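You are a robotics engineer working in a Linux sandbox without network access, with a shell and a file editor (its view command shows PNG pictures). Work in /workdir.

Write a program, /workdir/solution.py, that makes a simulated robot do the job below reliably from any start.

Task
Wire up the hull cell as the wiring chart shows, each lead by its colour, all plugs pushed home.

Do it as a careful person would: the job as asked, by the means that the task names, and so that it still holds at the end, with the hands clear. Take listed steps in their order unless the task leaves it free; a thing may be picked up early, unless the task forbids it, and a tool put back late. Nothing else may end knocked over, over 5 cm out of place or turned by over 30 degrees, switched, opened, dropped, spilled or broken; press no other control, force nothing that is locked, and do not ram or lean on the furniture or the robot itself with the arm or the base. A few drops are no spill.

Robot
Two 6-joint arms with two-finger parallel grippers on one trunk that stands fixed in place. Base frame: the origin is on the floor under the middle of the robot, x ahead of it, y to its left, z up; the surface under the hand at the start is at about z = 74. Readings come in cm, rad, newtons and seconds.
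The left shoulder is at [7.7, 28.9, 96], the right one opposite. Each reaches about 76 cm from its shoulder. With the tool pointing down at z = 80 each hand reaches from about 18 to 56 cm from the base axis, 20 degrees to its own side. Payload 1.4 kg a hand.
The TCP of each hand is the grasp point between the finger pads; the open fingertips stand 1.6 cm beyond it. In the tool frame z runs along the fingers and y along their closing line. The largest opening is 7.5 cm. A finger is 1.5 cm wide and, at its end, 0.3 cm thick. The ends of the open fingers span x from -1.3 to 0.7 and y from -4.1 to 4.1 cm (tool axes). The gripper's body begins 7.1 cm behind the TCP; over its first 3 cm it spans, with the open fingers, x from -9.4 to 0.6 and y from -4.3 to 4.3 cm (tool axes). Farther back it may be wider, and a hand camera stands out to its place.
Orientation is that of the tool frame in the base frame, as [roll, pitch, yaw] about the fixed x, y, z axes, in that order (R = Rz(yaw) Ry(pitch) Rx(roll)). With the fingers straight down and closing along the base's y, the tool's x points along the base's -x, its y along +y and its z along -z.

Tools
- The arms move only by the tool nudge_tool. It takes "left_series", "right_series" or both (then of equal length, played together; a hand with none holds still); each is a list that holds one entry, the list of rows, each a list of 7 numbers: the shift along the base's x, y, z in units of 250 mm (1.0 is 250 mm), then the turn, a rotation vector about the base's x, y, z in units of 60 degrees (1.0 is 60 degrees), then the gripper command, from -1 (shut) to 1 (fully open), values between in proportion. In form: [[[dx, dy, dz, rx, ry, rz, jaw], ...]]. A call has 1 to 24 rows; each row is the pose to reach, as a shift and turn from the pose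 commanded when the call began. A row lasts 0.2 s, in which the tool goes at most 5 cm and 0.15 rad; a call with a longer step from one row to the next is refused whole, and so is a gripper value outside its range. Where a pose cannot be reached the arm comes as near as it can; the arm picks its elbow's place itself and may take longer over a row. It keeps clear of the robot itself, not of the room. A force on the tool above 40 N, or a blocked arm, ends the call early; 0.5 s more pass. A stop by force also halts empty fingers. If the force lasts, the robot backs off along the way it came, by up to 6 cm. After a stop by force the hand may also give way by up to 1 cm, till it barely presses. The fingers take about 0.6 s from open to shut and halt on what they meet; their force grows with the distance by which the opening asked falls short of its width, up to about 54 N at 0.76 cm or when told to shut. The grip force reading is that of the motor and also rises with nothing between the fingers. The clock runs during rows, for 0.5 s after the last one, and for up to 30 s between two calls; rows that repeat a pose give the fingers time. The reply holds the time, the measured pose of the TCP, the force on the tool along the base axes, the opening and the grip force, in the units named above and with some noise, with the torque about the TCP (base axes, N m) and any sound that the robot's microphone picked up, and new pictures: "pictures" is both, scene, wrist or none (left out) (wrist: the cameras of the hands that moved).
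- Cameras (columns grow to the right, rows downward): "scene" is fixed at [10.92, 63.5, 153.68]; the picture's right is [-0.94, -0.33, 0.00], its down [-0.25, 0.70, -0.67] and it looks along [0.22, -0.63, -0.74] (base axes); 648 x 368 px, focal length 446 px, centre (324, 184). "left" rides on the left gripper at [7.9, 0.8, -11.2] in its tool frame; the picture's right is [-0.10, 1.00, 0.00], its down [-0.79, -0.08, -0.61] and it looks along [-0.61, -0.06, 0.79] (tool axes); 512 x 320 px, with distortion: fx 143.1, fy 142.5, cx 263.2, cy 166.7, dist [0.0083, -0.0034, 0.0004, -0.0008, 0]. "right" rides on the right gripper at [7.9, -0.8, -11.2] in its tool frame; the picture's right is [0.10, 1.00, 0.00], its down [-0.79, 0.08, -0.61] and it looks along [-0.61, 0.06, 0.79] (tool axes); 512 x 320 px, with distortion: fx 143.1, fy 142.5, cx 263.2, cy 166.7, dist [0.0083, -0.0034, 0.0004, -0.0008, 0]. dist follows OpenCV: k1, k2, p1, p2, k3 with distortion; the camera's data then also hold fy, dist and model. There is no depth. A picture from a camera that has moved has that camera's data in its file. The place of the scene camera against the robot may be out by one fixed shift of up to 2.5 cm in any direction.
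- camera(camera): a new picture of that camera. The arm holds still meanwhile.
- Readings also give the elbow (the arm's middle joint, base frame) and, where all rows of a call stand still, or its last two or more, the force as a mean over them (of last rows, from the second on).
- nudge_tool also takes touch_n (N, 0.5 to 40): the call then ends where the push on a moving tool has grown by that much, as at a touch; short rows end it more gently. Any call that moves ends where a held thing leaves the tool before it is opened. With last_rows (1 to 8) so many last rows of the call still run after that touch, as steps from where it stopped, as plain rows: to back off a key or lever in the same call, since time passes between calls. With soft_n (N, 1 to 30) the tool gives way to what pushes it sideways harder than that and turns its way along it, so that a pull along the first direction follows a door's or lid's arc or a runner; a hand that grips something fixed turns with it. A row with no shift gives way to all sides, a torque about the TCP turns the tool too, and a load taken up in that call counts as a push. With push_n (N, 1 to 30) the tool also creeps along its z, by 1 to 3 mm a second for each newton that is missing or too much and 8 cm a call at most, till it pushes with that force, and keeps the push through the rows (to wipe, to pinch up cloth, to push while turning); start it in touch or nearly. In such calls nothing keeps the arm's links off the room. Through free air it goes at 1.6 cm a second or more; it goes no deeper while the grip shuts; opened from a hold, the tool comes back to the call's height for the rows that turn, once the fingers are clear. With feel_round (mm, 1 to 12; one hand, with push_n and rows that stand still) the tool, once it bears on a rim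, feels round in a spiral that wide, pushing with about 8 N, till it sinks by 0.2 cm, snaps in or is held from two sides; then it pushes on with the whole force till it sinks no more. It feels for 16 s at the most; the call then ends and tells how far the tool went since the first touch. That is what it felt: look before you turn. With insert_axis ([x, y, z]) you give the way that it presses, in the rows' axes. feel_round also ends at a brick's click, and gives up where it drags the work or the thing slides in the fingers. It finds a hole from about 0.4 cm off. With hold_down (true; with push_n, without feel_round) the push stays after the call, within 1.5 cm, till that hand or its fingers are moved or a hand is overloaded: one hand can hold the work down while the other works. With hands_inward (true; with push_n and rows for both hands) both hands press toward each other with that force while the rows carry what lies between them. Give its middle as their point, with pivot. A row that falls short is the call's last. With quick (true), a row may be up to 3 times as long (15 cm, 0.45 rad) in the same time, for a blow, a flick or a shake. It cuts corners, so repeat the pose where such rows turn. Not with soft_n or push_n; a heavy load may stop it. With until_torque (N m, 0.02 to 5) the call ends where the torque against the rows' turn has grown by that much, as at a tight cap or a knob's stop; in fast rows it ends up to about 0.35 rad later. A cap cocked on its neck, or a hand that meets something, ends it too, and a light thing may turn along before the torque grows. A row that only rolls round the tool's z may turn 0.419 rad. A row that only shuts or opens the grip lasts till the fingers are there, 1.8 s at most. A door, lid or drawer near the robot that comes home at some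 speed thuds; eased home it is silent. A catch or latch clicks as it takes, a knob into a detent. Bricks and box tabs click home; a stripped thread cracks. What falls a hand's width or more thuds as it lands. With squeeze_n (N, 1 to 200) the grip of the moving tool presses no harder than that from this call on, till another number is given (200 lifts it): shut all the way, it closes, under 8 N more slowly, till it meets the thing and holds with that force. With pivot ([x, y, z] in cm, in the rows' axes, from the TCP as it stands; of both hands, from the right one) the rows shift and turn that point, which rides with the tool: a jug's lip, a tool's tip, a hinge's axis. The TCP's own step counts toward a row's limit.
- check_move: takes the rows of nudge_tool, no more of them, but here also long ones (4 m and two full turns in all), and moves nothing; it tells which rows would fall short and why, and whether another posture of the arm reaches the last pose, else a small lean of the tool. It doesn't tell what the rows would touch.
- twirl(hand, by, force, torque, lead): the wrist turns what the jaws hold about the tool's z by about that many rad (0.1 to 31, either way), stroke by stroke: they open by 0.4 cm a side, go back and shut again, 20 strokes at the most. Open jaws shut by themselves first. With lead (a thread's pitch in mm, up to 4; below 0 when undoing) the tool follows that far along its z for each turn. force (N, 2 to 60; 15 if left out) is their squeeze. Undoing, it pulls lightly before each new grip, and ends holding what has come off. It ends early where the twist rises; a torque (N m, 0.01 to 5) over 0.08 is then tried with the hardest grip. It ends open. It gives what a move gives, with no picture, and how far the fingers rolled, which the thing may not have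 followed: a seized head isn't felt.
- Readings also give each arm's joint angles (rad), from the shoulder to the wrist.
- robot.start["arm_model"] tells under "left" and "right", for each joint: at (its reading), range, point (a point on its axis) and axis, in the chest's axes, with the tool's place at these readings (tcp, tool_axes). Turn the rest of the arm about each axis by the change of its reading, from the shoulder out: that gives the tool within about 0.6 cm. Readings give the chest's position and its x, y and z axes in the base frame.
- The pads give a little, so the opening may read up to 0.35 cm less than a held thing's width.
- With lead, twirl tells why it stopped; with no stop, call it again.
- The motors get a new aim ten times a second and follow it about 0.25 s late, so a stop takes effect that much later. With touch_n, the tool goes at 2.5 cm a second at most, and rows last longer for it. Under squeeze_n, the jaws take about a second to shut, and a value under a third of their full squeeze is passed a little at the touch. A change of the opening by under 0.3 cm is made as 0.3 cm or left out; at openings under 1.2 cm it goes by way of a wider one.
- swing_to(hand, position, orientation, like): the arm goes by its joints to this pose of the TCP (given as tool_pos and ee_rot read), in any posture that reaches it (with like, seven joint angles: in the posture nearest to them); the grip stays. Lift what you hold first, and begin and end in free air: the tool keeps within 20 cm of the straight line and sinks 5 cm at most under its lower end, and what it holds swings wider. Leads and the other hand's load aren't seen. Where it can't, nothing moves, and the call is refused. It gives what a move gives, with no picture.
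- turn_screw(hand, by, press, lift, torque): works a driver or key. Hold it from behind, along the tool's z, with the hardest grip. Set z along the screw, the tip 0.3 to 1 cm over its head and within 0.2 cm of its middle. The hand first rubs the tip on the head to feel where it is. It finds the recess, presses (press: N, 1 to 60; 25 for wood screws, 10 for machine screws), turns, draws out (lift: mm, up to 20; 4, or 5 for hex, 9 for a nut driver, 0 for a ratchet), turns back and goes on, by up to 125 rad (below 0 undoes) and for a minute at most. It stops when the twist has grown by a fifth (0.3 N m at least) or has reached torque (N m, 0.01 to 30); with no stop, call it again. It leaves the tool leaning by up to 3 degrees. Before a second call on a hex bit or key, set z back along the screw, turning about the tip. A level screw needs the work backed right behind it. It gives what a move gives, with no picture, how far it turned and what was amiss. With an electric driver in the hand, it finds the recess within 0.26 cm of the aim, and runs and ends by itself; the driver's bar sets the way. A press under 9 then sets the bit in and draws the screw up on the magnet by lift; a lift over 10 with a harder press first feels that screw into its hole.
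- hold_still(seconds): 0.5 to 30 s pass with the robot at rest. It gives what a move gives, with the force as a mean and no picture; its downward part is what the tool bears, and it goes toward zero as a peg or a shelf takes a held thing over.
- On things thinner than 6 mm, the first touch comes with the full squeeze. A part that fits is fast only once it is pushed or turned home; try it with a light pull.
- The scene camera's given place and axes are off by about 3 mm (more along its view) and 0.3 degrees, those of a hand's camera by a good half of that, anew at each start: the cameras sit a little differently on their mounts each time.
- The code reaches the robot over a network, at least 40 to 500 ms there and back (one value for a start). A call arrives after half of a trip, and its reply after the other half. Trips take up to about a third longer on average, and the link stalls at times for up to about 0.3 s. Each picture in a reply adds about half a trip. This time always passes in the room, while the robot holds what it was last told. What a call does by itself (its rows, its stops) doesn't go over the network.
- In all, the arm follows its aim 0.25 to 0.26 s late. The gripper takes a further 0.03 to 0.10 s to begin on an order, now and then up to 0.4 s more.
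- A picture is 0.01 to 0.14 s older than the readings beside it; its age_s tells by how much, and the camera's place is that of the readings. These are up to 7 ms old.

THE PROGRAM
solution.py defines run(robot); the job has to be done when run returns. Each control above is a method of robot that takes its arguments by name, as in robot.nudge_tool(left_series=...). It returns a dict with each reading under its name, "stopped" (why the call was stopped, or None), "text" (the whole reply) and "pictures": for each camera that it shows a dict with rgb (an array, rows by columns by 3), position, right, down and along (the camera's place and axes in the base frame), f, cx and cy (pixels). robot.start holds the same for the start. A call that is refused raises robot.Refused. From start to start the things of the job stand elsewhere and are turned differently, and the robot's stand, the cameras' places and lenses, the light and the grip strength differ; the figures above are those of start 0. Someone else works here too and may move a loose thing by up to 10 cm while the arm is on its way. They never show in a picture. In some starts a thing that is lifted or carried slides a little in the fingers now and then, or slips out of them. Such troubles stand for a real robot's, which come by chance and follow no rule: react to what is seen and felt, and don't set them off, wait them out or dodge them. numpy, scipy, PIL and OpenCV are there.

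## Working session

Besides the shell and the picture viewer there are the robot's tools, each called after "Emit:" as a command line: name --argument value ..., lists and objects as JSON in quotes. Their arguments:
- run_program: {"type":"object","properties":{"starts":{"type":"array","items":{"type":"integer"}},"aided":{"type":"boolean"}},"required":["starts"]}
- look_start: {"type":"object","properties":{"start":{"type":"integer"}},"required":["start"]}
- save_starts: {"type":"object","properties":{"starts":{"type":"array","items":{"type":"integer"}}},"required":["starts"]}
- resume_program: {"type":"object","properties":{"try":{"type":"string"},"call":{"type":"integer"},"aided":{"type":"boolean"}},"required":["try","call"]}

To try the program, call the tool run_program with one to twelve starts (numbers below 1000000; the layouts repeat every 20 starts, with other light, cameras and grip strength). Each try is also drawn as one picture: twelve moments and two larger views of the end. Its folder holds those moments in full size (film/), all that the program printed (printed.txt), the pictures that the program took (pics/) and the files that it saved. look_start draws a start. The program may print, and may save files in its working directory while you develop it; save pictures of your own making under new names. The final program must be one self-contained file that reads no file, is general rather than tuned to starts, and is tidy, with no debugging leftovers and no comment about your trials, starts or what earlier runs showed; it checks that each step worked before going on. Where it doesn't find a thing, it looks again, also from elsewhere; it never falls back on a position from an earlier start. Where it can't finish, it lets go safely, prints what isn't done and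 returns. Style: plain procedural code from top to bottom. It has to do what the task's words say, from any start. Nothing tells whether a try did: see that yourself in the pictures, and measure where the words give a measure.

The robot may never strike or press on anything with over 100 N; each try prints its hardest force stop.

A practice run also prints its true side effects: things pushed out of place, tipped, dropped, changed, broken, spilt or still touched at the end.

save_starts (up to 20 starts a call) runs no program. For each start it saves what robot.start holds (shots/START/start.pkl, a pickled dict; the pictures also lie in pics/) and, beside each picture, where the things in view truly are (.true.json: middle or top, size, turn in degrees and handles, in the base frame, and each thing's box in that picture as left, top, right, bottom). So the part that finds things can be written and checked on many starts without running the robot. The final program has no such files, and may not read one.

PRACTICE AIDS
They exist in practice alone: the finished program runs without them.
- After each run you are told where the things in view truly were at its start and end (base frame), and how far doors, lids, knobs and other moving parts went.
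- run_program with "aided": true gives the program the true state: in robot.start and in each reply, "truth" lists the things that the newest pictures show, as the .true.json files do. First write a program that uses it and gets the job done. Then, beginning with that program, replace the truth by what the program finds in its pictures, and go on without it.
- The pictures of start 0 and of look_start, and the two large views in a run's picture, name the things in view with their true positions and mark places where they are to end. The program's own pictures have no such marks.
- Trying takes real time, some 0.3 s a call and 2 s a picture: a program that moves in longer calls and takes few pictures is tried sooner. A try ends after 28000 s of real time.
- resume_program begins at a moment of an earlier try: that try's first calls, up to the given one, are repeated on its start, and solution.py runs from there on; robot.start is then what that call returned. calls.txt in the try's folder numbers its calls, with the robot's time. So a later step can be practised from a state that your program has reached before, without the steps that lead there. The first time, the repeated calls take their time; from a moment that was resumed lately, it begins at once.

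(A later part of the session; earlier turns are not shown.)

```bash
cd /workdir; sed -n 1,520p solution.py
```

```text
"""Wire up the Hull cell: put both plugs of each lead into the sockets that the chart names.

Lengths are in cm, angles in rad, poses are 4 x 4 matrices in the base frame. A plug's frame has its
origin in the middle of the body and x along the pin. A device's frame has its origin on the table
under the middle of the front panel and x pointing into the device.
"""
import contextlib
import functools
import itertools

import cv2
import numpy as np
from scipy import ndimage
from scipy.linalg import block_diag
from scipy.optimize import least_squares
from scipy.spatial.transform import Rotation

DEG = np.pi / 180
HANDS = ("left", "right")
SIDE = {"left": 1, "right": -1}
OTHER = {"left": "right", "right": "left"}
TABLE = 74.0

# The wiring chart, left socket first. Each socket is ringed in the colour of its lead.
CHART = {"black": ("MINUS", "CATHODE"), "blue": ("HEAT", "HEATER"),
         "yellow": ("ANODE", "OUT"), "red": ("PLUS", "IN")}
LEAD_LENGTH = {"black": 42.0, "blue": 42.0, "yellow": 34.0, "red": 50.0}
# Depth, width and height of each device.
DEVICES = {"rectifier": (16.0, 18.0, 10.3), "hull cell": (12.0, 17.0, 14.2), "ammeter": (11.0, 12.5, 12.8)}
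# Device, ring colour and distance to the left of the panel's middle.
SOCKETS = {"MINUS": ("rectifier", "black", 5.5), "HEAT": ("rectifier", "blue", 0.0),
           "PLUS": ("rectifier", "red", -5.5), "CATHODE": ("hull cell", "black", 5.5),
           "HEATER": ("hull cell", "blue", 0.0), "ANODE": ("hull cell", "yellow", -5.5),
           "OUT": ("ammeter", "yellow", 3.0), "IN": ("ammeter", "red", -3.0)}
SOCKET_HEIGHT = 4.2
RING_RADIUS = 1.0
BODY = 1.6      # half the length of a plug's body
HALF = 0.7      # half its width
PIN = 1.4       # length of the pin
SLEEVE = 1.2    # length of the sleeve round the cord
BITE = 0.9      # how far behind the body's middle a plug is gripped for plugging in
CORD = 0.25     # radius of the cord
CLOSE = 24.0    # from nearer than this a plug is seen well
SLAB = (np.eye(4), (-20, -44, 79), (16.3, 44, 86))    # the robot's own deck, which overhangs the table

GROUND = np.stack(np.meshgrid(np.arange(18, 60, 2), np.arange(-44, 56, 2), TABLE + HALF), -1).reshape(-1, 3)

JOINTS = [0, 1, 3, 4, 5, 6]
FRICTION = np.array([0.006, 0.014, 0.006, 0.009, 0.012, 0.006])    # how far each joint trails its aim
STIFFNESS = np.array([80.0, 80.0, 80.0, 20.0, 15.0, 15.0])         # N m per rad
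BACKLASH = np.array([0.18, 0.0, 0.0, 0.03, 0.06, 0.08]) * DEG      # how far each joint trails its reading
SLACK = np.array([0.1, 0.12, 0.15, 0.25, 0.3, 0.3]) * DEG          # what is left unexplained in a posture


# ---------------------------------------------------------------- geometry

def turn(vector):
    return cv2.Rodrigues(np.asarray(vector, float))[0]


def turn_vector(rotation):
    return cv2.Rodrigues(np.ascontiguousarray(rotation))[0].ravel()


def pose(position=(0, 0, 0), rotation=np.eye(3)):
    matrix = np.eye(4)
    matrix[:3, :3], matrix[:3, 3] = rotation, position
    return matrix


def flat_pose(x, y, z, yaw):
    return pose((x, y, z), turn((0, 0, yaw)))


def inverse(frame):
    return pose(-frame[:3, 3] @ frame[:3, :3], frame[:3, :3].T)


def carry(frame, points):
    return np.asarray(points, float) @ frame[:3, :3].T + frame[:3, 3]


def shifted(frame, shift):
    return pose(frame[:3, 3] + shift, frame[:3, :3])


def difference(goal, frame):
    """Shift and rotation vector that take frame to goal."""
    return np.r_[goal[:3, 3] - frame[:3, 3], turn_vector(goal[:3, :3] @ frame[:3, :3].T)]


def distance_between(frame, other):
    return np.linalg.norm(frame[:3, 3] - other[:3, 3])


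def between(frame, goal, share):
    step = difference(goal, frame) * share
    return pose(frame[:3, 3] + step[:3], turn(step[3:]) @ frame[:3, :3])


def heading(frame):
    return np.arctan2(frame[1, 0], frame[0, 0])


def nose_down(frame):
    return -np.arcsin(frame[2, 0])


def roll_of(frame):
    """How far a square body is turned about its x from resting on a face."""
    return wrapped(4 * np.arctan2(frame[2, 1], frame[2, 2])) / 4


def wrapped(angle):
    return (angle + np.pi) % (2 * np.pi) - np.pi


def hand_pose(position, yaw=0.0, tilt=0.0, lean=0.0):
    """Fingers down, tilted forward, leant about the forward line, then turned by yaw."""
    return pose(position, turn((0, 0, yaw)) @ turn((lean, 0, 0)) @ turn((0, -tilt, 0)) @ np.diag([-1.0, 1, -1]))


def doubt(*spreads):
    return np.diag(np.square(spreads))


def box_distance(points, box):
    """Signed distance of points from a box given as (frame, low corner, high corner)."""
    frame, low, high = box
    local = carry(inverse(frame), points)
    out = np.maximum(np.subtract(low, local), np.subtract(local, high))
    return np.linalg.norm(np.maximum(out, 0), axis=-1) + np.minimum(out.max(-1), 0)


def box_hides(eye, points, box):
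    """Which points lie behind the box when seen from eye."""
    frame, low, high = box
    start = carry(inverse(frame), eye)
    ray = carry(inverse(frame), points) - start + 1e-9
    a, b = (low - start) / ray, (high - start) / ray
    enter, leave = np.minimum(a, b).max(-1), np.maximum(a, b).min(-1)
    return (enter < leave) & (enter < 1) & (leave > 0)


# ---------------------------------------------------------------- arm model

def forward(arm, joints):
    """Tool pose, and a point on and the direction of each joint's axis."""
    rotation, shift = np.eye(3), np.zeros(3)
    points, axes = np.empty((6, 3)), np.empty((6, 3))
    for j in range(6):
        points[j], axes[j] = rotation @ arm["points"][j] + shift, rotation @ arm["axes"][j]
        step = turn(axes[j] * (joints[j] - arm["at"][j]))
        rotation, shift = step @ rotation, step @ (shift - points[j]) + points[j]
    return pose(shift, rotation) @ arm["tool"], points, axes


def jacobian(arm, joints):
    tool, points, axes = forward(arm, joints)
    return tool, np.vstack([np.cross(axes, tool[:3, 3] - points).T, axes.T])


def solve(arm, goal, joints):
    """Joint angles that put the tool at goal, starting the search from joints; or None."""
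    weight = np.array([0.05, 0.05, 0.05, 1, 1, 1])
    for _ in range(25):
        tool, slope = jacobian(arm, joints)
        error, slope = difference(goal, tool) * weight, slope * weight[:, None]
        if np.abs(error).max() < 1e-4:
            return joints
        step = np.linalg.solve(slope.T @ slope + 3e-4 * np.eye(6), slope.T @ error)
        new = np.clip(joints + step * min(1, 0.7 / np.abs(step).max()), arm["low"] - 0.1, arm["high"] + 0.1)
        if np.abs(new - joints).max() < 0.05 * min(np.abs(error).max(), 0.1):
            return None
        joints = new
    return None


def read_pose(reply, hand):
    return pose(reply[hand + "_tool_pos"], Rotation.from_euler("xyz", reply[hand + "_ee_rot"]).as_matrix())


def new_arm(start, hand):
    model = start["arm_model"][hand]
    chest = pose(start["chest position"], np.array(start["chest axes"]).T)
    axes = np.array(model["axis"])[JOINTS] @ chest[:3, :3].T
    low, high = np.array(model["range"])[JOINTS].T
    tool_axes = Rotation.from_matrix(np.array(model["tool_axes"]).T).as_matrix()
    picture = start["pictures"][hand]
    camera_axes = np.array([picture["right"], picture["down"], picture["along"]]).T
    camera = pose(picture["position"], Rotation.from_matrix(camera_axes).as_matrix())
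    return {"at": np.array(model["at"])[JOINTS], "low": low, "high": high,
            "points": carry(chest, np.array(model["point"])[JOINTS]),
            "axes": axes / np.linalg.norm(axes, axis=1, keepdims=True),
            "tool": chest @ pose(model["tcp"], tool_axes),
            "mount": inverse(read_pose(start, hand)) @ camera,
            "joints": np.array(start[hand + "_joint angles"])[JOINTS],
            "aim": np.array(start[hand + "_joint angles"])[JOINTS], "lash": np.zeros(6), "slack": np.zeros(6),
            "droop": np.zeros(6), "stopped": False, "opening": start[hand + "_finger_gap"], "held": None}


def new_job(robot):
    """All that is known. The state holds each arm's joint offsets and shift, and each device's x, y and yaw."""
    spread = np.tile(np.r_[np.array([0.7, 1, 1, 3, 2, 4]) * DEG, 0.7, 0.7, 0.6], 2)
    job = {"robot": robot, "arms": {hand: new_arm(robot.start, hand) for hand in HANDS},
           "state": np.zeros(27), "covariance": np.diag(np.r_[spread, np.tile([30, 30, 1], 3)] ** 2),
           "found": set(), "plugged": set(), "wedged": set(), "loose": [], "decoys": [], "misses": [], "sounds": [],
           "stations": [], "views": [], "order": list(CHART), "edges": [13.0, -55.0],
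           "leads": {colour: {"chance": np.exp(-(((GROUND[:, :2] - (38, 5)) / (18, 42)) ** 4).sum(1)),
                              "looks": 0, "shifts": 0, "tugs": 0, "caught": None, "drawn": 0} for colour in CHART}}
    take_in(job, robot.start)
    return job


def take_in(job, reply):
    """Store a reply; the joint angles are refined by the tool's pose, which is read more finely."""
    job["reply"] = reply
    job["sounds"] += [str(reply["heard"])] if reply.get("heard") else []
    for hand, arm in job["arms"].items():
        joints = np.array(reply[hand + "_joint angles"])[JOINTS]
        tool, slope = jacobian(arm, joints)
        weight = np.array([0.3, 0.3, 0.3, 1, 1, 1])
        slope, error = slope * weight[:, None], difference(read_pose(reply, hand), tool) * weight
        joints = joints + np.linalg.solve(slope.T @ slope + 0.1 * np.eye(6), slope.T @ error)
        arm["lash"] = np.clip(arm["lash"] - (joints - arm["joints"]), -BACKLASH, BACKLASH)
        arm["joints"], arm["gap"] = joints, reply[hand + "_finger_gap"]


def arm_part(hand):
    return slice(9 * HANDS.index(hand), 9 * HANDS.index(hand) + 9)


def device_part(device):
    return slice(18 + 3 * list(DEVICES).index(device), 21 + 3 * list(DEVICES).index(device))


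def true_pose(job, hand, joints, state):
    errors = state[arm_part(hand)]
    return shifted(forward(job["arms"][hand], joints + errors[:6])[0], errors[6:])


def tool_pose(job, hand):
    """Where the tool truly is."""
    arm = job["arms"][hand]
    return true_pose(job, hand, arm["joints"] + arm["lash"] + arm["slack"], job["state"])


def device_pose(state, device):
    x, y, yaw = state[device_part(device)]
    return flat_pose(x, y, TABLE, yaw)


def socket_pose(state, socket):
    device, _, offset = SOCKETS[socket]
    return device_pose(state, device) @ pose((0, offset, SOCKET_HEIGHT))


def sockets_of(device):
    return [socket for socket in SOCKETS if SOCKETS[socket][0] == device]


# ---------------------------------------------------------------- shapes

def circle(x, radius, count=16):
    angles = np.arange(count) * 2 * np.pi / count
    return np.c_[np.full(count, x), radius * np.cos(angles), radius * np.sin(angles)]


def plug_shape():
    """The corners of a plug's two convex parts: the body with its rounded edges, and the sleeve."""
    signs = np.array(list(itertools.product((-1, 1), repeat=3)))
    body = np.vstack([signs * (np.array([BODY, HALF, HALF]) - 0.15 * (1 - row)) for row in np.eye(3)])
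    return [body, np.vstack([circle(-BODY, 0.5), circle(-BODY - SLEEVE, 0.28)])]


def finger_shape(gap):
    """The corners of the convex parts of the fingers in the tool frame: both tips, then both roots."""
    tip = [(0.7, 0.0, 1.6), (0.7, 0.25, 1.6), (-1.3, 0.1, 1.6), (0.45, 0.85, -0.75), (-3.2, 0.2, -0.75)]
    root = [(0.45, 0.85, -0.75), (-3.2, 0.2, -0.75), (0.45, 2.8, -5.0), (0.7, 2.6, -7.0), (-9.4, 0.2, -4.8)]
    return [(np.array(part) + (0, gap / 2, 0)) * (1, side, 1) for part in (tip, root) for side in (1, -1)]


# ---------------------------------------------------------------- pictures

def new_view(job, hand, picture):
    """A hand camera's picture with its pose and colour maps.

    "tone" is near 1 on a lead's colour whatever the shade; "level" mixes linearly and serves for edges.
    """
    rgb = picture["rgb"].astype(np.float32)
    grey = rgb.mean(2)
    low, high = np.percentile(grey, (55, 95))
    red, green, blue = np.moveaxis(rgb / np.median(rgb[(grey >= low) & (grey <= high)], axis=0), 2, 0)
    top = np.maximum(np.maximum(red, green), blue)
    level = {"red": red - np.maximum(green, blue), "yellow": np.minimum(red, green) - blue,
             "blue": blue - 0.75 * red - 0.25 * green, "black": 1 - (red + green + blue) / 3}
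    tone = {colour: np.clip((level[colour] / (top + 0.08) - floor) / 0.25, 0, 1)
            for colour, floor in (("red", 0.22), ("yellow", 0.2), ("blue", 0.2))}
    tone["black"] = np.clip((0.66 - top) / 0.24, 0, 1) * (1 - np.max(list(tone.values()), axis=0))
    arm, tool = job["arms"][hand], tool_pose(job, hand)
    return {"hand": hand, "lens": picture, "tone": tone, "level": level, "bright": top, "gap": arm["gap"],
            "green": (green - red) / (top + 0.08), "tool": tool, "camera": tool @ arm["mount"]}


def without_shadows(view):
    """The view with only what is narrow, grey and darker than its surroundings counted as black."""
    smooth = cv2.GaussianBlur(view["bright"], (0, 0), 1) + 1e-3
    ground, darkest = cv2.morphologyEx(smooth, cv2.MORPH_CLOSE, np.ones((31, 31))), cv2.erode(smooth, np.ones((11, 11)))
    narrow = np.clip((0.8 - view["bright"] / ground) / 0.2, 0, 1)
    narrow *= np.clip((0.55 - (view["bright"] - darkest) / (ground - darkest + 1e-3)) / 0.3, 0, 1)
    grey = np.clip((0.22 - cv2.GaussianBlur(view["green"], (0, 0), 1.5)) / 0.1, 0, 1)
    return dict(view, tone=dict(view["tone"], black=view["tone"]["black"] * narrow * grey))


def project(lens, camera, points):
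    local = (points - camera[:3, 3]) @ camera[:3, :3]
    depth = np.maximum(local[..., 2], 1e-2)
    a, b = local[..., 0] / depth, local[..., 1] / depth
    k1, k2, p1, p2, k3 = lens["dist"]
    r2 = np.minimum(a * a + b * b, 6)
    scale = 1 + r2 * (k1 + r2 * (k2 + r2 * k3))
    return np.stack([lens["cx"] + lens["f"] * (a * scale + 2 * p1 * a * b + p2 * (r2 + 2 * a * a)),
                     lens["cy"] + lens["fy"] * (b * scale + 2 * p2 * a * b + p1 * (r2 + 2 * b * b))], -1)


def pixels_of(view, points):
    return project(view["lens"], view["camera"], points)


def rays_of(view, pixels):
    """Base frame directions through pixels, scaled to unit depth."""
    lens = view["lens"]
    matrix = np.array([[lens["f"], 0, lens["cx"]], [0, lens["fy"], lens["cy"]], [0, 0, 1]])
    plain = cv2.undistortPoints(np.asarray(pixels, float)[:, None], matrix, np.asarray(lens["dist"], float))[:, 0]
    return np.c_[plain, np.ones(len(plain))] @ view["camera"][:3, :3].T


def sample(image, pixels, beyond=0.0):
    return ndimage.map_coordinates(image, [pixels[..., 1], pixels[..., 0]], order=1, cval=beyond)


def outline(pixels):
    return pixels[cv2.convexHull(pixels.astype(np.float32), returnPoints=False).ravel()]


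def outlines(view, frame, parts):
    return [outline(pixels_of(view, carry(frame, part))) for part in parts]


def sides(polygon):
    """Each side's length and outward normal."""
    side = np.roll(polygon, -1, 0) - polygon
    length = np.hypot(*side.T) + 1e-9
    return length, np.c_[side[:, 1], -side[:, 0]] / length[:, None]


def outside(polygons, pixels):
    """How far pixels lie outside a union of convex polygons (below 0: inside)."""
    distance = np.full(pixels.shape[:-1], 1e3)
    for polygon in polygons:
        normals = sides(polygon)[1]
        distance = np.minimum(distance, (pixels @ normals.T - (polygon * normals).sum(1)).max(-1))
    return distance


def rim(polygons):
    """Points about a pixel apart round the union of polygons, with their outward normals."""
    points, normals = [], []
    for polygon in polygons:
        length, normal = sides(polygon)
        ends = np.cumsum(length)
        spots = np.linspace(0, ends[-1], int(np.clip(ends[-1], 16, 200)), endpoint=False)
        side = np.searchsorted(ends, spots)
        back = (ends[side] - spots) / length[side]
        points.append(polygon[side] * back[:, None] + np.roll(polygon, -1, 0)[side] * (1 - back[:, None]))
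        normals.append(normal[side])
    points, normals = np.vstack(points), np.vstack(normals)
    free = outside(polygons, points + normals) > 0.3
    return points[free], normals[free]


def edges_near(view, colour, polygons, covers, reach):
    """Where the colour ends, within reach of the polygons' rim and clear of the covers."""
    points, normals = rim(polygons)
    steps = np.arange(-reach - 1, reach + 1.01, 0.5)
    profile = sample(view["level"][colour], points[:, None] + normals[:, None] * steps[:, None], np.nan)
    fall = np.nan_to_num(profile[:, :-2] - profile[:, 2:])
    best = fall[:, 1:-1].argmax(1) + 1
    before, peak, after = (fall[np.arange(len(fall)), best + k] for k in (-1, 0, 1))
    offset = steps[best + 1] + 0.25 * (after - before) / np.maximum(2 * peak - before - after, 1e-6)
    edges = points + normals * offset[:, None]
    good = (peak >= np.maximum(before, after)) & (peak > 0.035)
    good &= sample(view["tone"][colour], edges - 1.5 * normals) > 0.3
    good &= sample(view["tone"][colour], edges + 2 * normals, 1.0) < (0.9 if colour == "black" else 0.6)
    for other in view.get("hiders", ()):
        good &= sample(view["tone"][other], edges + 2 * normals) < 0.4
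    return edges[good & (np.minimum(outside(covers, edges), outside(covers, edges + 1.5 * normals)) > 1)]


def fit_outline(view, colour, shape, guess, prior, covers, reaches=(2.5, 1.5, 1.5)):
    """Fit the numbers that shape() turns into polygons to the colour's edges; prior is their covariance.

    Returns the numbers, their covariance and how many edge points agree, or None.
    """
    guess, root = np.r_[guess, -0.6], block_diag(np.linalg.cholesky(prior), 0.25)    # the last: blur, in pixels
    change = np.zeros(len(guess))

    def misfit(change):
        numbers = guess + root @ change
        error = (outside(shape(numbers[:-1]), edges) - numbers[-1]) / 0.4
        return np.r_[error / (1 + error ** 2) ** 0.35, change]

    for reach in reaches:
        edges = edges_near(view, colour, shape((guess + root @ change)[:-1]), covers, reach)
        if len(edges) < 6:
            return None
        result = least_squares(misfit, change, method="lm", xtol=1e-3, ftol=1e-3, max_nfev=100)
        change = result.x
    covariance = root @ np.linalg.inv(result.jac.T @ result.jac) @ root.T
    agree = int((np.abs(result.fun[:len(edges)]) < 1.1).sum())
    return (guess + root @ change)[:-1], covariance[:-1, :-1], agree


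# ---------------------------------------------------------------- finding the sockets

def hand_covers(view):
    """The parts of a picture that the camera's own gripper hides."""
    rail = np.array(list(itertools.product((-9.4, 1.5), (-4.6, 4.6), (-7.0, -10.0))))
    return outlines(view, view["tool"], finger_shape(view["gap"]) + [rail])


def finger_offset(view):
    """How far the fingertips show to one side of where they are expected; None if they don't stand out."""
    parts = finger_shape(view["gap"])
    fit = fit_outline(view, "black", lambda shift: outlines(view, view["tool"] @ pose((*shift, 0)), parts[:2]),
                      np.zeros(2), doubt(0.3, 0.3), outlines(view, view["tool"], parts[2:]), (4, 2.5, 1.5))
    return fit[0][1] if fit and fit[2] > 40 else None


def plug_covers(view, frames):
    return [polygon for frame in frames if carry(inverse(view["camera"]), frame[:3, 3])[2] > 3.5
            for polygon in outlines(view, frame, plug_shape())]


def ring_match(view, colour, inner, outer):
    """How much more of the colour there is at the inner pixels than at the outer ones."""
    return sample(view["tone"][colour], inner).mean(-1) - sample(view["tone"][colour], outer).mean(-1)


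def search_device(view, device):
    """The pose in which the device's panel best matches the picture, or None."""
    rings = [SOCKETS[socket][1:] for socket in sockets_of(device)]
    seeds = []
    for colour, offset in rings:
        if colour != "black":
            smooth = cv2.GaussianBlur(view["tone"][colour], (0, 0), 3)
            rows, columns = np.nonzero((smooth > 0.3) & (smooth >= ndimage.maximum_filter(smooth, 5)))
            if len(rows):
                rays = rays_of(view, np.c_[columns, rows])
                spots = (view["camera"][:3, 3] + rays[:, None] * np.geomspace(8, 55, 50)[:, None]).reshape(-1, 3)
                spots = spots[(np.abs(spots[:, 2] - TABLE - SOCKET_HEIGHT) < 4) & (np.abs(spots[:, 0] - 50) < 20)]
                for yaw in np.arange(-48, 49, 8) * DEG:
                    middle = spots - offset * np.array([-np.sin(yaw), np.cos(yaw), 0])
                    seeds.append(np.c_[middle, np.full(len(spots), yaw)])
    if not sum(map(len, seeds)):
        return None

    def score(guesses):
        left = np.c_[-np.sin(guesses[:, 3]), np.cos(guesses[:, 3]), np.zeros(len(guesses))]

        def pixels(spots):
            return pixels_of(view, guesses[:, None, :3] + left[:, None] * spots[:, 1:2] + spots * (0, 0, 1))

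        matches = [ring_match(view, colour, pixels(circle(0, 0.65, 8) + (0, offset, 0)),
                              pixels(circle(0, 1.5, 8) + (0, offset, 0))) for colour, offset in rings]
        panel = np.array([(0, offset + side, -1.5) for _, offset in rings for side in (-2.2, 2.2)])
        dark = sample(view["tone"]["black"], pixels(panel), 0.5).mean(-1)
        wrong_panel = 1 - dark if device == "ammeter" else dark
        return (np.min(matches, axis=0) + np.mean(matches, axis=0) - wrong_panel) / 2

    guesses = np.vstack(seeds)
    scatter = np.random.default_rng(0).normal(size=(1, 100, 4)) * (0.25, 0.25, 0.15, 3 * DEG)
    for keep in (20, 5, 2):
        best = guesses[np.argsort(-score(guesses))[:keep]]
        guesses = np.vstack([best, (best[:, None] + scatter).reshape(-1, 4)])
    scores = score(guesses)
    x, y, z, yaw = guesses[scores.argmax()]
    return flat_pose(x, y, z - SOCKET_HEIGHT, yaw) if scores.max() > 0.55 else None


def measure_socket(view, socket, frame, covers, plugged):
    """Find a socket that is expected at frame by its ring, and by its plug if it has one.

    Returns their middle in the socket's frame, the pixel where it shows, and that pixel's covariance; or None.
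    """
    colour, eye, spot = SOCKETS[socket][1], carry(inverse(frame), view["camera"][:3, 3]), (-BODY * plugged, 0, 0)
    parts = [circle(0, RING_RADIUS, 24)] + [part + spot for part in plug_shape() if plugged]
    depth = carry(inverse(view["camera"]) @ frame, np.vstack(parts))[:, 2]
    if depth.min() < 3.5 or -eye[0] < 0.45 * np.linalg.norm(eye):
        return None
    middle, shapes = pixels_of(view, carry(frame, spot)), outlines(view, frame, parts)
    (points, normals), scale = rim(shapes), view["lens"]["f"] * np.linalg.norm(eye) / depth.max() ** 2
    if plugged:
        inner, outer = (points + step * normals * view["lens"]["f"] / depth.max() for step in (-0.25, 0.4))
    else:
        inner, outer = (pixels_of(view, carry(frame, circle(0, radius, 24))) for radius in (0.65, 1.45))
    if (outer < 0).any() or (outer >= view["bright"].shape[::-1]).any():
        return None
    inner, outer = (pixels[outside(covers, pixels) > 1.5] for pixels in (inner, outer))
    if min(len(inner), len(outer)) < (0.6 * len(points) if plugged else 6):
        return None
    shifts = np.array(list(itertools.product(range(-6, 7), repeat=2)), float)
    match = ring_match(view, colour, inner + shifts[:, None], outer + shifts[:, None])
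    if match.max() < 0.5:
        return None
    fit = fit_outline(view, colour, lambda n: [middle + n[:2] + n[2] * (shape - middle) for shape in shapes],
                      np.r_[shifts[match > match.max() - 0.05].mean(0), 1], doubt(2, 2, 0.03), covers)
    if fit is None or abs(fit[0][2] - 1) > 0.2 or fit[2] < max(8, (0.4 if plugged else 0.2) * len(points)):
        return None
    return spot, middle + fit[0][:2], fit[1][:2, :2] + (0.2 + 0.07 * plugged * scale) ** 2 * np.eye(2)
```

Emit:
run_program --starts '[124,125,126,127,128,129,130,131,132,133,134,135]'

```text
start 124: the program ran to its end; ended at 936 s after 408 calls; force stops 0; side effects: none; picture: runs/060_start124/film.png
truly, at the start (base frame, cm): red lead middle [29.8, 2.4, 74.3]; red plug middle [31.4, 30.1, 74.7], turned 61.0 degrees; red plug middle [28.1, -25.2, 74.7], turned 94.0 degrees; yellow lead middle [38.3, -7.0, 74.3]; yellow plug middle [40.3, 12.6, 74.7], turned 117.0 degrees; yellow plug middle [36.5, -26.6, 74.7], turned 94.0 degrees; black lead middle [42.0, 7.0, 74.3]; black plug middle [42.2, 30.7, 74.7], turned 71.0 degrees; black plug middle [41.7, -16.7, 74.7], turned 83.0 degrees; blue lead middle [45.2, -4.1, 74.3]; blue plug middle [48.7, 19.4, 74.7], turned 86.0 degrees; blue plug middle [41.9, -27.5, 74.7], turned 84.0 degrees; ammeter middle [62.0, -17.0, 80.4], turned -81.0 degrees; hull cell middle [59.0, 0.7, 81.1], turned -88.0 degrees; rectifier middle [62.8, 22.4, 79.1], turned -81.0 degrees; green specimen middle [43.5, 46.0, 75.2], turned 58.0 degrees
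truly, at the end (base frame, cm): red lead middle [43.9, -4.2, 76.6]; red plug middle [54.5, 15.6, 78.2], turned -78.0 degrees; red plug middle [55.7, -21.1, 78.2], turned 143.0 degrees; yellow lead middle [43.0, -10.7, 76.0]; yellow plug middle [51.9, -5.1, 78.2], turned 2.0 degrees; yellow plug middle [54.8, -15.2, 78.2], turned 112.0 degrees; black lead middle [40.4, 14.9, 75.9]; black plug middle [52.8, 26.4, 78.2], turned 63.0 degrees; black plug middle [51.5, 5.9, 78.2], turned -111.0 degrees; blue lead middle [40.9, 11.0, 75.9]; blue plug middle [53.7, 21.0, 78.2], turned 37.0 degrees; blue plug middle [51.7, 0.4, 78.2], turned 104.0 degrees; green specimen middle [43.5, 46.0, 75.2], turned 58.0 degrees; black specimen middle [43.5, 52.0, 75.2], turned -90.0 degrees; thread guard middle [35.0, 61.5, 75.0], turned 180.0 degrees; green specimen middle [50.5, 46.0, 75.2], turned -53.0 degrees
All leads are wired as the chart shows, and each plug has snapped home.

start 125: the program ran to its end; ended at 761 s after 342 calls; force stops 0; side effects: none; picture: runs/060_start125/film.png
truly, at the start (base frame, cm): red lead middle [31.4, 10.6, 74.4]; red plug middle [38.3, 37.0, 74.7], turned 66.0 degrees; red plug middle [26.6, -16.0, 74.7], turned 116.0 degrees; yellow lead middle [29.8, 5.0, 74.4]; yellow plug middle [32.3, 23.9, 74.7], turned 46.0 degrees; yellow plug middle [32.9, -14.3, 74.7], turned 76.0 degrees; black lead middle [32.2, 10.0, 74.3]; black plug middle [28.6, 33.4, 74.7], turned 95.0 degrees; black plug middle [36.4, -13.3, 74.7], turned 77.0 degrees; blue lead middle [39.5, -1.8, 74.3]; blue plug middle [42.6, 21.7, 74.7], turned 86.0 degrees; blue plug middle [36.6, -25.3, 74.7], turned 87.0 degrees; rectifier middle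 [55.5, 23.7, 79.1], turned -73.0 degrees; hull cell middle [57.1, 0.9, 81.1], turned -99.0 degrees; ammeter middle [55.0, -17.0, 80.4], turned -90.0 degrees; green specimen middle [38.5, 46.0, 75.2], turned 58.0 degrees
truly, at the end (base frame, cm): red lead middle [36.9, -2.9, 75.7]; red plug middle [48.2, 15.6, 78.2], turned -58.0 degrees; red plug middle [48.2, -20.0, 78.2], turned -118.0 degrees; yellow lead middle [38.4, -7.1, 76.1]; yellow plug middle [49.0, -3.4, 78.2], turned 77.0 degrees; yellow plug middle [48.2, -14.0, 78.2], turned -144.0 degrees; black lead middle [39.0, 11.1, 76.3]; black plug middle [44.9, 26.1, 78.2], turned -57.0 degrees; black plug middle [50.8, 7.4, 78.2], turned -141.0 degrees; blue lead middle [36.5, 9.5, 75.7]; blue plug middle [46.6, 20.9, 78.2], turned -41.0 degrees; blue plug middle [49.9, 2.0, 78.2], turned 86.0 degrees; green specimen middle [38.5, 46.0, 75.2], turned 58.0 degrees; black specimen middle [38.5, 52.0, 75.2], turned -90.0 degrees; thread guard middle [30.0, 61.5, 75.0], turned 180.0 degrees; green specimen middle [45.5, 46.0, 75.2], turned -53.0 degrees
All leads are wired as the chart shows, and each plug has snapped home.

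start 126: the program ran to its end; ended at 924 s after 408 calls; force stops 1, the hardest at 40 N; side effects: none; picture: runs/060_start126/film.png
truly, at the start (base frame, cm): red lead middle [27.2, -9.8, 74.3]; red plug middle [28.2, 17.9, 74.7], turned 62.0 degrees; red plug middle [26.1, -37.5, 74.7], turned 96.0 degrees; yellow lead middle [31.2, -8.0, 74.3]; yellow plug middle [31.6, 11.7, 74.7], turned 122.0 degrees; yellow plug middle [31.0, -27.7, 74.7], turned 99.0 degrees; black lead middle [37.0, 1.2, 74.3]; black plug middle [35.2, 24.8, 74.7], turned 76.0 degrees; black plug middle [38.5, -22.5, 74.7], turned 87.0 degrees; blue lead middle [44.5, -13.6, 74.3]; blue plug middle [43.5, 10.1, 74.7], turned 97.0 degrees; blue plug middle [45.7, -37.3, 74.7], turned 95.0 degrees; ammeter middle [58.8, -27.6, 80.4], turned -81.0 degrees; rectifier middle [57.1, 11.4, 79.1], turned -80.0 degrees; hull cell middle [59.1, -10.0, 81.1], turned -86.0 degrees; green specimen middle [38.5, 36.0, 75.2], turned 58.0 degrees
truly, at the end (base frame, cm): red lead middle [39.5, -15.7, 75.8]; red plug middle [48.8, 4.3, 78.2], turned 51.0 degrees; red plug middle [52.6, -31.6, 78.2], turned -151.0 degrees; yellow lead middle [41.6, -20.8, 76.1]; yellow plug middle [52.2, -15.9, 78.2], turned -1.0 degrees; yellow plug middle [51.6, -25.7, 78.2], turned 158.0 degrees; black lead middle [37.6, 2.6, 76.1]; black plug middle [47.0, 15.2, 78.2], turned 85.0 degrees; black plug middle [51.4, -5.0, 78.2], turned 164.0 degrees; blue lead middle [38.1, -1.7, 75.9]; blue plug middle [47.9, 9.8, 78.2], turned -43.0 degrees; blue plug middle [51.8, -10.5, 78.2], turned -132.0 degrees; thread guard middle [30.0, 51.5, 75.0], turned 180.0 degrees; black specimen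 middle [38.5, 42.0, 75.2], turned -90.0 degrees; green specimen middle [38.5, 36.0, 75.2], turned 58.0 degrees; red specimen middle [45.5, 42.0, 75.2], turned 95.0 degrees
All leads are wired as the chart shows, and each plug has snapped home.

start 127: the program ran to its end; ended at 1240 s after 507 calls; force stops 0; side effects: none; picture: runs/060_start127/film.png
truly, at the start (base frame, cm): red lead middle [32.6, 7.1, 74.3]; red plug middle [36.4, 34.6, 74.7], turned 69.0 degrees; red plug middle [28.9, -20.3, 74.7], turned 88.0 degrees; yellow lead middle [35.4, -4.9, 74.3]; yellow plug middle [37.6, 14.5, 74.7], turned 102.0 degrees; yellow plug middle [35.0, -24.6, 74.7], turned 93.0 degrees; black lead middle [46.2, -3.1, 74.4]; black plug middle [51.2, 20.2, 74.7], turned -96.0 degrees; black plug middle [42.0, -26.4, 74.7], turned 72.0 degrees; blue lead middle [49.9, 6.8, 74.3]; blue plug middle [50.5, 30.6, 74.7], turned 82.0 degrees; blue plug middle [49.1, -16.8, 74.7], turned 99.0 degrees; rectifier middle [62.0, 21.1, 79.1], turned -87.0 degrees; ammeter middle [59.7, -17.7, 80.4], turned -95.0 degrees; green specimen middle [43.5, 46.0, 75.2], turned 58.0 degrees; hull cell middle [61.3, -0.5, 81.1], turned -88.0 degrees
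truly, at the end (base frame, cm): red lead middle [41.2, -3.1, 76.1]; red plug middle [52.7, -20.0, 78.2], turned 43.0 degrees; red plug middle [53.0, 15.1, 78.2], turned 110.0 degrees; yellow lead middle [43.3, -8.8, 76.2]; yellow plug middle [54.2, -6.2, 78.2], turned 22.0 degrees; yellow plug middle [53.3, -14.1, 78.2], turned 116.0 degrees; black lead middle [41.3, 14.7, 76.4]; black plug middle [52.4, 26.1, 78.2], turned -87.0 degrees; black plug middle [53.9, 4.8, 78.2], turned -88.0 degrees; blue lead middle [41.7, 10.0, 75.8]; blue plug middle [52.7, 20.6, 78.2], turned 78.0 degrees; blue plug middle [54.1, -0.7, 78.2], turned -152.0 degrees; green specimen middle [43.5, 46.0, 75.2], turned 58.0 degrees; black specimen middle [43.5, 52.0, 75.2], turned -90.0 degrees; thread guard middle [35.0, 61.5, 75.0], turned -180.0 degrees; green specimen middle [50.5, 46.0, 75.2], turned -53.0 degrees
All leads are wired as the chart shows, and each plug has snapped home.

start 128: the program ran to its end; ended at 929 s after 409 calls; force stops 0; side effects: none; picture: runs/060_start128/film.png
truly, at the start (base frame, cm): red lead middle [23.3, 9.3, 74.3]; red plug middle [22.0, 36.9, 74.7], turned 84.0 degrees; red plug middle [24.3, -18.4, 74.7], turned 99.0 degrees; yellow lead middle [26.7, 14.2, 74.3]; yellow plug middle [31.8, 33.2, 74.7], turned 102.0 degrees; yellow plug middle [19.6, -4.1, 74.7], turned -116.0 degrees; black lead middle [35.7, 21.5, 74.3]; black plug middle [32.0, 44.9, 74.7], turned 77.0 degrees; black plug middle [39.1, -2.0, 74.7], turned 92.0 degrees; blue lead middle [42.6, 10.4, 74.3]; blue plug middle [40.5, 34.0, 74.7], turned 99.0 degrees; blue plug middle [44.9, -13.2, 74.7], turned 98.0 degrees; rectifier middle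 [55.4, 31.1, 79.1], turned -93.0 degrees; ammeter middle [54.2, -7.2, 80.4], turned -95.0 degrees; hull cell middle [53.6, 10.4, 81.1], turned -98.0 degrees; green specimen middle [38.5, 56.0, 75.2], turned 58.0 degrees
truly, at the end (base frame, cm): red lead middle [34.8, 8.4, 75.9]; red plug middle [45.9, 26.1, 78.2], turned 61.0 degrees; red plug middle [47.1, -9.5, 78.2], turned 109.0 degrees; yellow lead middle [36.3, 2.1, 76.1]; yellow plug middle [45.5, 6.1, 78.2], turned 51.0 degrees; yellow plug middle [47.7, -3.6, 78.2], turned 118.0 degrees; black lead middle [35.1, 26.1, 76.1]; black plug middle [46.4, 37.1, 78.2], turned 75.0 degrees; black plug middle [47.1, 16.9, 78.2], turned 143.0 degrees; blue lead middle [34.5, 23.0, 75.8]; blue plug middle [46.1, 31.6, 78.2], turned 3.0 degrees; blue plug middle [46.3, 11.5, 78.2], turned 110.0 degrees; green specimen middle [38.5, 56.0, 75.2], turned 58.0 degrees; black specimen middle [38.5, 62.0, 75.2], turned -90.0 degrees; green specimen middle [45.5, 56.0, 75.2], turned -53.0 degrees; red specimen middle [45.5, 62.0, 75.2], turned 95.0 degrees
All leads are wired as the chart shows, and each plug has snapped home.

start 129: the program ran to its end; ended at 868 s after 352 calls; force stops 0; side effects: none; picture: runs/060_start129/film.png
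truly, at the start (base frame, cm): red lead middle [30.7, 1.0, 74.3]; red plug middle [33.7, 28.5, 74.7], turned 58.0 degrees; red plug middle [27.5, -26.5, 74.7], turned 91.0 degrees; yellow lead middle [35.2, -16.4, 74.3]; yellow plug middle [33.7, 3.2, 74.7], turned 128.0 degrees; yellow plug middle [37.0, -36.1, 74.7], turned 104.0 degrees; black lead middle [42.2, -5.2, 74.3]; black plug middle [41.4, 18.5, 74.7], turned 73.0 degrees; black plug middle [42.8, -28.9, 74.7], turned 85.0 degrees; blue lead middle [48.6, -10.0, 74.3]; blue plug middle [48.5, 13.7, 74.7], turned 94.0 degrees; blue plug middle [48.9, -33.7, 74.7], turned 93.0 degrees; ammeter middle [62.9, -28.5, 80.4], turned -105.0 degrees; hull cell middle [61.3, -8.7, 81.1], turned -89.0 degrees; rectifier middle [60.6, 12.5, 79.1], turned -89.0 degrees; green specimen middle [43.5, 36.0, 75.2], turned 58.0 degrees
truly, at the end (base frame, cm): red lead middle [41.9, -11.6, 75.9]; red plug middle [51.4, 6.7, 78.2], turned 18.0 degrees; red plug middle [55.5, -29.6, 78.2], turned 91.0 degrees; yellow lead middle [45.1, -18.4, 76.2]; yellow plug middle [54.0, -14.3, 78.2], turned -36.0 degrees; yellow plug middle [57.1, -23.9, 78.2], turned -131.0 degrees; black lead middle [41.4, 4.8, 76.0]; black plug middle [51.2, 17.7, 78.2], turned 34.0 degrees; black plug middle [54.0, -3.3, 78.2], turned 163.0 degrees; blue lead middle [41.0, 2.1, 76.0]; blue plug middle [51.3, 12.2, 78.2], turned 54.0 degrees; blue plug middle [54.0, -8.8, 78.2], turned 140.0 degrees; thread guard middle [35.0, 51.5, 75.0], turned 180.0 degrees; black specimen middle [43.5, 42.0, 75.2], turned -90.0 degrees; green specimen middle [43.5, 36.0, 75.2], turned 58.0 degrees; red specimen middle [50.5, 42.0, 75.2], turned 95.0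 degrees
All leads are wired as the chart shows, and each plug has snapped home.

start 130: the program ran to its end; ended at 1103 s after 485 calls; force stops 43, the hardest at 40 N; side effects: none; picture: runs/060_start130/film.png
truly, at the start (base frame, cm): red lead middle [33.7, 8.1, 74.3]; red plug middle [34.7, 35.8, 74.7], turned 37.0 degrees; red plug middle [32.7, -19.5, 74.7], turned 94.0 degrees; yellow lead middle [35.3, 0.1, 74.4]; yellow plug middle [31.5, 19.4, 74.7], turned -115.0 degrees; yellow plug middle [37.0, -19.5, 74.7], turned 43.0 degrees; black lead middle [49.6, 10.4, 74.3]; black plug middle [44.9, 33.6, 74.7], turned 81.0 degrees; black plug middle [54.1, -12.9, 74.7], turned 90.0 degrees; blue lead middle [44.8, -1.1, 74.3]; blue plug middle [45.5, 22.6, 74.7], turned 92.0 degrees; blue plug middle [44.3, -24.7, 74.7], turned 92.0 degrees; hull cell middle [57.6, 1.9, 81.1], turned -80.0 degrees; rectifier middle [61.5, 22.9, 79.1], turned -84.0 degrees; ammeter middle [63.5, -16.0, 80.4], turned -92.0 degrees; green specimen middle [43.5, 46.0, 75.2], turned 58.0 degrees
truly, at the end (base frame, cm): red lead middle [45.3, -3.1, 75.8]; red plug middle [52.8, 16.3, 78.2], turned -24.0 degrees; red plug middle [56.6, -18.7, 78.2], turned -130.0 degrees; yellow lead middle [47.3, -4.8, 76.5]; yellow plug middle [51.7, -5.0, 78.2], turned 90.0 degrees; yellow plug middle [56.8, -12.6, 78.2], turned -135.0 degrees; black lead middle [42.8, 11.8, 76.7]; black plug middle [51.6, 27.3, 78.2], turned 3.0 degrees; black plug middle [49.6, 5.8, 78.2], turned -114.0 degrees; blue lead middle [42.6, 7.2, 75.4]; blue plug middle [52.2, 21.8, 78.2], turned 72.0 degrees; blue plug middle [50.6, 0.4, 78.2], turned 119.0 degrees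; green specimen middle [43.5, 46.0, 75.2], turned 58.0 degrees; black specimen middle [43.5, 52.0, 75.2], turned -90.0 degrees; thread guard middle [35.0, 61.5, 75.0], turned 180.0 degrees; green specimen middle [50.5, 46.0, 75.2], turned -53.0 degrees
stopped in row 5 (left hand): the force on the tool passed its limit at 40 N (the readings are from after the stop); the commanded pose is now the measured one
While freeing the left hand: stopped in row 4 (left hand): the force on the tool passed its limit at 40 N (the readings are from after the stop); the commanded pose is now the measured one
While freeing the left hand: stopped in row 5 (left hand): the force on the tool passed its limit at 40 N (the readings are from after the stop); the commanded pose is now the measured one
While freeing the left hand: stopped in row 6 (left hand): the force on the tool passed its limit at 40 N (the readings are from after the stop); the commanded pose is now the measured one
While freeing the left hand: stopped in row 5 (left hand): the force on the tool passed its limit at 40 N (the readings are from after the stop); the commanded pose is now the measured one
While freeing the left hand: stopped in row 7 (left hand): the force on the tool passed its limit at 40 N (the readings are from after the stop); the commanded pose is now the measured one
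While freeing the left hand: stopped in row 5 (left hand): the force on the tool passed its limit at 40 N (the readings are from after the stop); the commanded pose is now the measured one
While freeing the left hand: stopped in row 5 (left hand): the force on the tool passed its limit at 40 N (the readings are from after the stop); the commanded pose is now the measured one
While freeing the left hand: stopped in row 4 (left hand): the force on the tool passed its limit at 40 N (the readings are from after the stop); the commanded pose is now the measured one
While freeing the left hand: stopped in row 6 (left hand): the force on the tool passed its limit at 40 N (the readings are from after the stop); the commanded pose is now the measured one
While freeing the left hand: stopped in row 5 (left hand): the force on the tool passed its limit at 40 N (the readings are from after the stop); the commanded pose is now the measured one
While freeing the left hand: stopped in row 5 (left hand): the force on the tool passed its limit at 40 N (the readings are from after the stop); the commanded pose is now the measured one
While freeing the left hand: stopped in row 5 (left hand): the force on the tool passed its limit at 40 N (the readings are from after the stop); the commanded pose is now the measured one
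All leads are wired as the chart shows, and each plug has snapped home.

start 131: the program ran to its end; ended at 850 s after 369 calls; force stops 0; side effects: none; picture: runs/060_start131/film.png
truly, at the start (base frame, cm): red lead middle [27.7, 5.7, 74.3]; red plug middle [27.5, 33.4, 74.7], turned 64.0 degrees; red plug middle [27.7, -22.0, 74.7], turned 98.0 degrees; yellow lead middle [30.1, 8.2, 74.3]; yellow plug middle [31.2, 27.8, 74.7], turned 120.0 degrees; yellow plug middle [29.1, -11.5, 74.7], turned 97.0 degrees; black lead middle [35.6, 6.7, 74.3]; black plug middle [35.5, 30.4, 74.7], turned 71.0 degrees; black plug middle [35.5, -17.0, 74.7], turned 83.0 degrees; blue lead middle [43.5, 12.5, 74.3]; blue plug middle [46.2, 36.0, 74.7], turned 88.0 degrees; blue plug middle [41.0, -11.1, 74.7], turned 86.0 degrees; rectifier middle [56.6, 22.0, 79.1], turned -86.0 degrees; hull cell middle [56.0, 1.3, 81.1], turned -85.0 degrees; ammeter middle [54.5, -16.9, 80.4], turned -93.0 degrees; green specimen middle [38.5, 46.0, 75.2], turned 58.0 degrees
truly, at the end (base frame, cm): red lead middle [35.8, -2.2, 75.8]; red plug middle [47.7, 15.8, 78.2], turned -57.0 degrees; red plug middle [47.5, -19.5, 78.2], turned -171.0 degrees; yellow lead middle [38.0, -8.4, 76.2]; yellow plug middle [49.2, -4.8, 78.2], turned 80.0 degrees; yellow plug middle [47.8, -13.5, 78.2], turned -147.0 degrees; black lead middle [36.0, 14.6, 76.1]; black plug middle [46.8, 26.7, 78.2], turned 28.0 degrees; black plug middle [48.2, 6.2, 78.2], turned -124.0 degrees; blue lead middle [36.3, 10.6, 75.9]; blue plug middle [47.3, 21.3, 78.2], turned -77.0 degrees; blue plug middle [48.7, 0.7, 78.2], turned 103.0 degrees; green specimen middle [38.5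, 46.0, 75.2], turned 58.0 degrees; black specimen middle [38.5, 52.0, 75.2], turned -90.0 degrees; thread guard middle [30.0, 61.5, 75.0], turned 180.0 degrees; green specimen middle [45.5, 46.0, 75.2], turned -53.0 degrees
All leads are wired as the chart shows, and each plug has snapped home.

start 132: the program ran to its end; ended at 1107 s after 432 calls; force stops 0; side effects: none; picture: runs/060_start132/film.png
truly, at the start (base frame, cm): red lead middle [22.9, 1.3, 74.3]; red plug middle [23.8, 29.0, 74.7], turned 62.0 degrees; red plug middle [21.8, -26.3, 74.7], turned 96.0 degrees; yellow lead middle [30.9, -4.6, 74.3]; yellow plug middle [29.3, 15.0, 74.7], turned 128.0 degrees; yellow plug middle [32.8, -24.3, 74.7], turned 105.0 degrees; black lead middle [42.0, 1.5, 74.4]; black plug middle [47.3, 24.6, 74.7], turned -38.0 degrees; black plug middle [38.1, -21.9, 74.7], turned 75.0 degrees; blue lead middle [45.7, 8.1, 74.3]; blue plug middle [46.6, 30.8, 74.7], turned 35.0 degrees; blue plug middle [45.5, -14.7, 74.7], turned 42.0 degrees; ammeter middle [56.5, -25.6, 80.4], turned -122.0 degrees; hull cell middle [56.5, -4.3, 81.1], turned -88.0 degrees; rectifier middle [59.0, 16.6, 79.1], turned -86.0 degrees; green specimen middle [38.5, 41.0, 75.2], turned 58.0 degrees
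truly, at the end (base frame, cm): red lead middle [37.6, -6.6, 76.4]; red plug middle [49.1, -24.7, 78.2], turned 53.0 degrees; red plug middle [50.2, 10.4, 78.2], turned 110.0 degrees; yellow lead middle [40.6, -13.6, 76.2]; yellow plug middle [49.4, -10.1, 78.2], turned 64.0 degrees; yellow plug middle [52.2, -19.5, 78.2], turned -121.0 degrees; black lead middle [37.6, 9.5, 75.9]; black plug middle [49.3, 21.4, 78.2], turned -35.0 degrees; black plug middle [49.0, 0.9, 78.2], turned 136.0 degrees; blue lead middle [37.9, 6.8, 75.9]; blue plug middle [49.8, 15.9, 78.2], turned -59.0 degrees; blue plug middle [49.2, -4.6, 78.2], turned 103.0 degrees; black specimen middle [38.5, 47.0, 75.2], turned -90.0 degrees; green specimen middle [38.5, 41.0, 75.2], turned 58.0 degrees; thread guard middle [30.0, 56.5, 75.0], turned 180.0 degrees; red specimen middle [45.5, 47.0, 75.2], turned 95.0 degrees
All leads are wired as the chart shows, and each plug has snapped home.

start 133: the program ran to its end; ended at 942 s after 383 calls; force stops 0; side effects: none; picture: runs/060_start133/film.png
truly, at the start (base frame, cm): red lead middle [28.1, 3.1, 74.3]; red plug middle [29.2, 30.8, 74.7], turned 62.0 degrees; red plug middle [26.9, -24.6, 74.7], turned 95.0 degrees; yellow lead middle [32.3, -6.8, 74.3]; yellow plug middle [33.6, 12.9, 74.7], turned 119.0 degrees; yellow plug middle [31.2, -26.5, 74.7], turned 96.0 degrees; black lead middle [39.3, 11.8, 74.3]; black plug middle [39.7, 35.4, 74.7], turned 70.0 degrees; black plug middle [38.8, -12.0, 74.7], turned 82.0 degrees; blue lead middle [42.3, 1.8, 74.3]; blue plug middle [43.1, 25.5, 74.7], turned 92.0 degrees; blue plug middle [41.7, -21.9, 74.7], turned 91.0 degrees; rectifier middle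 [56.0, 22.1, 79.1], turned -86.0 degrees; ammeter middle [52.1, -18.9, 80.4], turned -123.0 degrees; hull cell middle [54.9, 0.7, 81.1], turned -91.0 degrees; green specimen middle [38.5, 46.0, 75.2], turned 58.0 degrees
truly, at the end (base frame, cm): red lead middle [33.7, 0.9, 75.8]; red plug middle [47.0, 16.0, 78.2], turned -70.0 degrees; red plug middle [44.8, -17.7, 78.2], turned 87.0 degrees; yellow lead middle [37.9, -5.3, 76.1]; yellow plug middle [47.5, -4.7, 78.2], turned -15.0 degrees; yellow plug middle [48.1, -12.7, 78.2], turned 97.0 degrees; black lead middle [35.4, 14.9, 76.0]; black plug middle [46.3, 27.0, 78.2], turned 82.0 degrees; black plug middle [47.7, 6.3, 78.2], turned 109.0 degrees; blue lead middle [35.4, 11.9, 76.0]; blue plug middle [46.7, 21.5, 78.2], turned 50.0 degrees; blue plug middle [47.6, 0.8, 78.2], turned 109.0 degrees; green specimen middle [38.5, 46.0, 75.2], turned 58.0 degrees; black specimen middle [38.5, 52.0, 75.2], turned -90.0 degrees; thread guard middle [30.0, 61.5, 75.0], turned 180.0 degrees; green specimen middle [45.5, 46.0, 75.2], turned -53.0 degrees
All leads are wired as the chart shows, and each plug has snapped home.

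start 134: the program ran to its end; ended at 937 s after 363 calls; force stops 0; side effects: none; picture: runs/060_start134/film.png
truly, at the start (base frame, cm): red lead middle [25.4, 23.2, 74.3]; red plug middle [23.4, 50.9, 74.7], turned 68.0 degrees; red plug middle [27.2, -4.4, 74.7], turned 102.0 degrees; yellow lead middle [31.0, 7.0, 74.3]; yellow plug middle [30.6, 26.7, 74.7], turned 124.0 degrees; yellow plug middle [31.6, -12.7, 74.7], turned 101.0 degrees; black lead middle [33.5, 13.2, 74.3]; black plug middle [30.7, 36.7, 74.7], turned 78.0 degrees; black plug middle [36.1, -10.4, 74.7], turned 90.0 degrees; blue lead middle [38.1, 17.3, 74.3]; blue plug middle [35.3, 40.8, 74.7], turned 101.0 degrees; blue plug middle [41.0, -6.3, 74.7], turned 99.0 degrees; rectifier middle [55.3, 31.3, 79.1], turned -89.0 degrees; green specimen middle [38.5, 56.0, 75.2], turned 58.0 degrees; ammeter middle [55.5, -7.2, 80.4], turned -98.0 degrees; green specimen middle [45.5, 56.0, 75.2], turned -53.0 degrees
truly, at the end (base frame, cm): red lead middle [35.3, 8.2, 75.9]; red plug middle [46.0, 25.7, 78.2], turned 36.0 degrees; red plug middle [48.3, -9.3, 78.2], turned 105.0 degrees; yellow lead middle [38.0, 1.9, 76.2]; yellow plug middle [47.7, 5.5, 78.2], turned 6.0 degrees; yellow plug middle [49.2, -3.3, 78.2], turned 97.0 degrees; black lead middle [35.1, 24.6, 76.2]; black plug middle [45.9, 36.7, 78.2], turned -7.0 degrees; black plug middle [47.3, 16.5, 78.2], turned 110.0 degrees; blue lead middle [35.0, 21.6, 75.9]; blue plug middle [46.0, 31.2, 78.2], turned 2.0 degrees; blue plug middle [47.5, 11.0, 78.2], turned 126.0 degrees; green specimen middle [38.5, 56.0, 75.2], turned 58.0 degrees; black specimen middle [38.5, 62.0, 75.2],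 turned -90.0 degrees; green specimen middle [45.5, 56.0, 75.2], turned -53.0 degrees; red specimen middle [45.5, 62.0, 75.2], turned 95.0 degrees
All leads are wired as the chart shows, and each plug has snapped home.

start 135: the program ran to its end; ended at 1150 s after 482 calls; force stops 0; side effects: none; picture: runs/060_start135/film.png
truly, at the start (base frame, cm): red lead middle [27.5, -1.0, 74.3]; red plug middle [27.6, 26.7, 74.7], turned 64.0 degrees; red plug middle [27.2, -28.7, 74.7], turned 97.0 degrees; yellow lead middle [29.9, -16.5, 74.3]; yellow plug middle [31.5, 3.2, 74.7], turned 118.0 degrees; yellow plug middle [28.4, -36.1, 74.7], turned 95.0 degrees; black lead middle [36.1, 0.7, 74.3]; black plug middle [36.9, 24.3, 74.7], turned 69.0 degrees; black plug middle [35.2, -23.0, 74.7], turned 81.0 degrees; blue lead middle [46.0, -6.3, 74.3]; blue plug middle [44.0, 17.3, 74.7], turned 99.0 degrees; blue plug middle [48.1, -29.9, 74.7], turned 97.0 degrees; ammeter middle [59.8, -26.4, 80.4], turned -93.0 degrees; hull cell middle [56.8, -8.6, 81.1], turned -92.0 degrees; rectifier middle [55.7, 11.7, 79.1], turned -88.0 degrees; green specimen middle [38.5, 36.0, 75.2], turned 58.0 degrees
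truly, at the end (base frame, cm): red lead middle [38.1, -12.7, 75.9]; red plug middle [46.6, 5.8, 78.2], turned 82.0 degrees; red plug middle [52.9, -29.1, 78.2], turned 153.0 degrees; yellow lead middle [41.0, -19.2, 76.1]; yellow plug middle [49.4, -13.8, 78.2], turned 80.0 degrees; yellow plug middle [53.2, -23.1, 78.2], turned -136.0 degrees; black lead middle [36.1, 5.6, 76.1]; black plug middle [46.1, 16.8, 78.2], turned 68.0 degrees; black plug middle [49.8, -2.8, 78.2], turned 151.0 degrees; blue lead middle [36.1, 1.2, 75.8]; blue plug middle [46.3, 11.3, 78.2], turned 87.0 degrees; blue plug middle [49.6, -8.3, 78.2], turned -144.0 degrees; thread guard middle [30.0, 51.5, 75.0], turned 180.0 degrees; black specimen middle [38.5, 42.0, 75.2], turned -90.0 degrees; green specimen middle [38.5, 36.0, 75.2], turned 58.0 degrees; red specimen middle [45.5, 42.0, 75.2], turned 95.0 degrees
All leads are wired as the chart shows, and each plug has snapped home.
```

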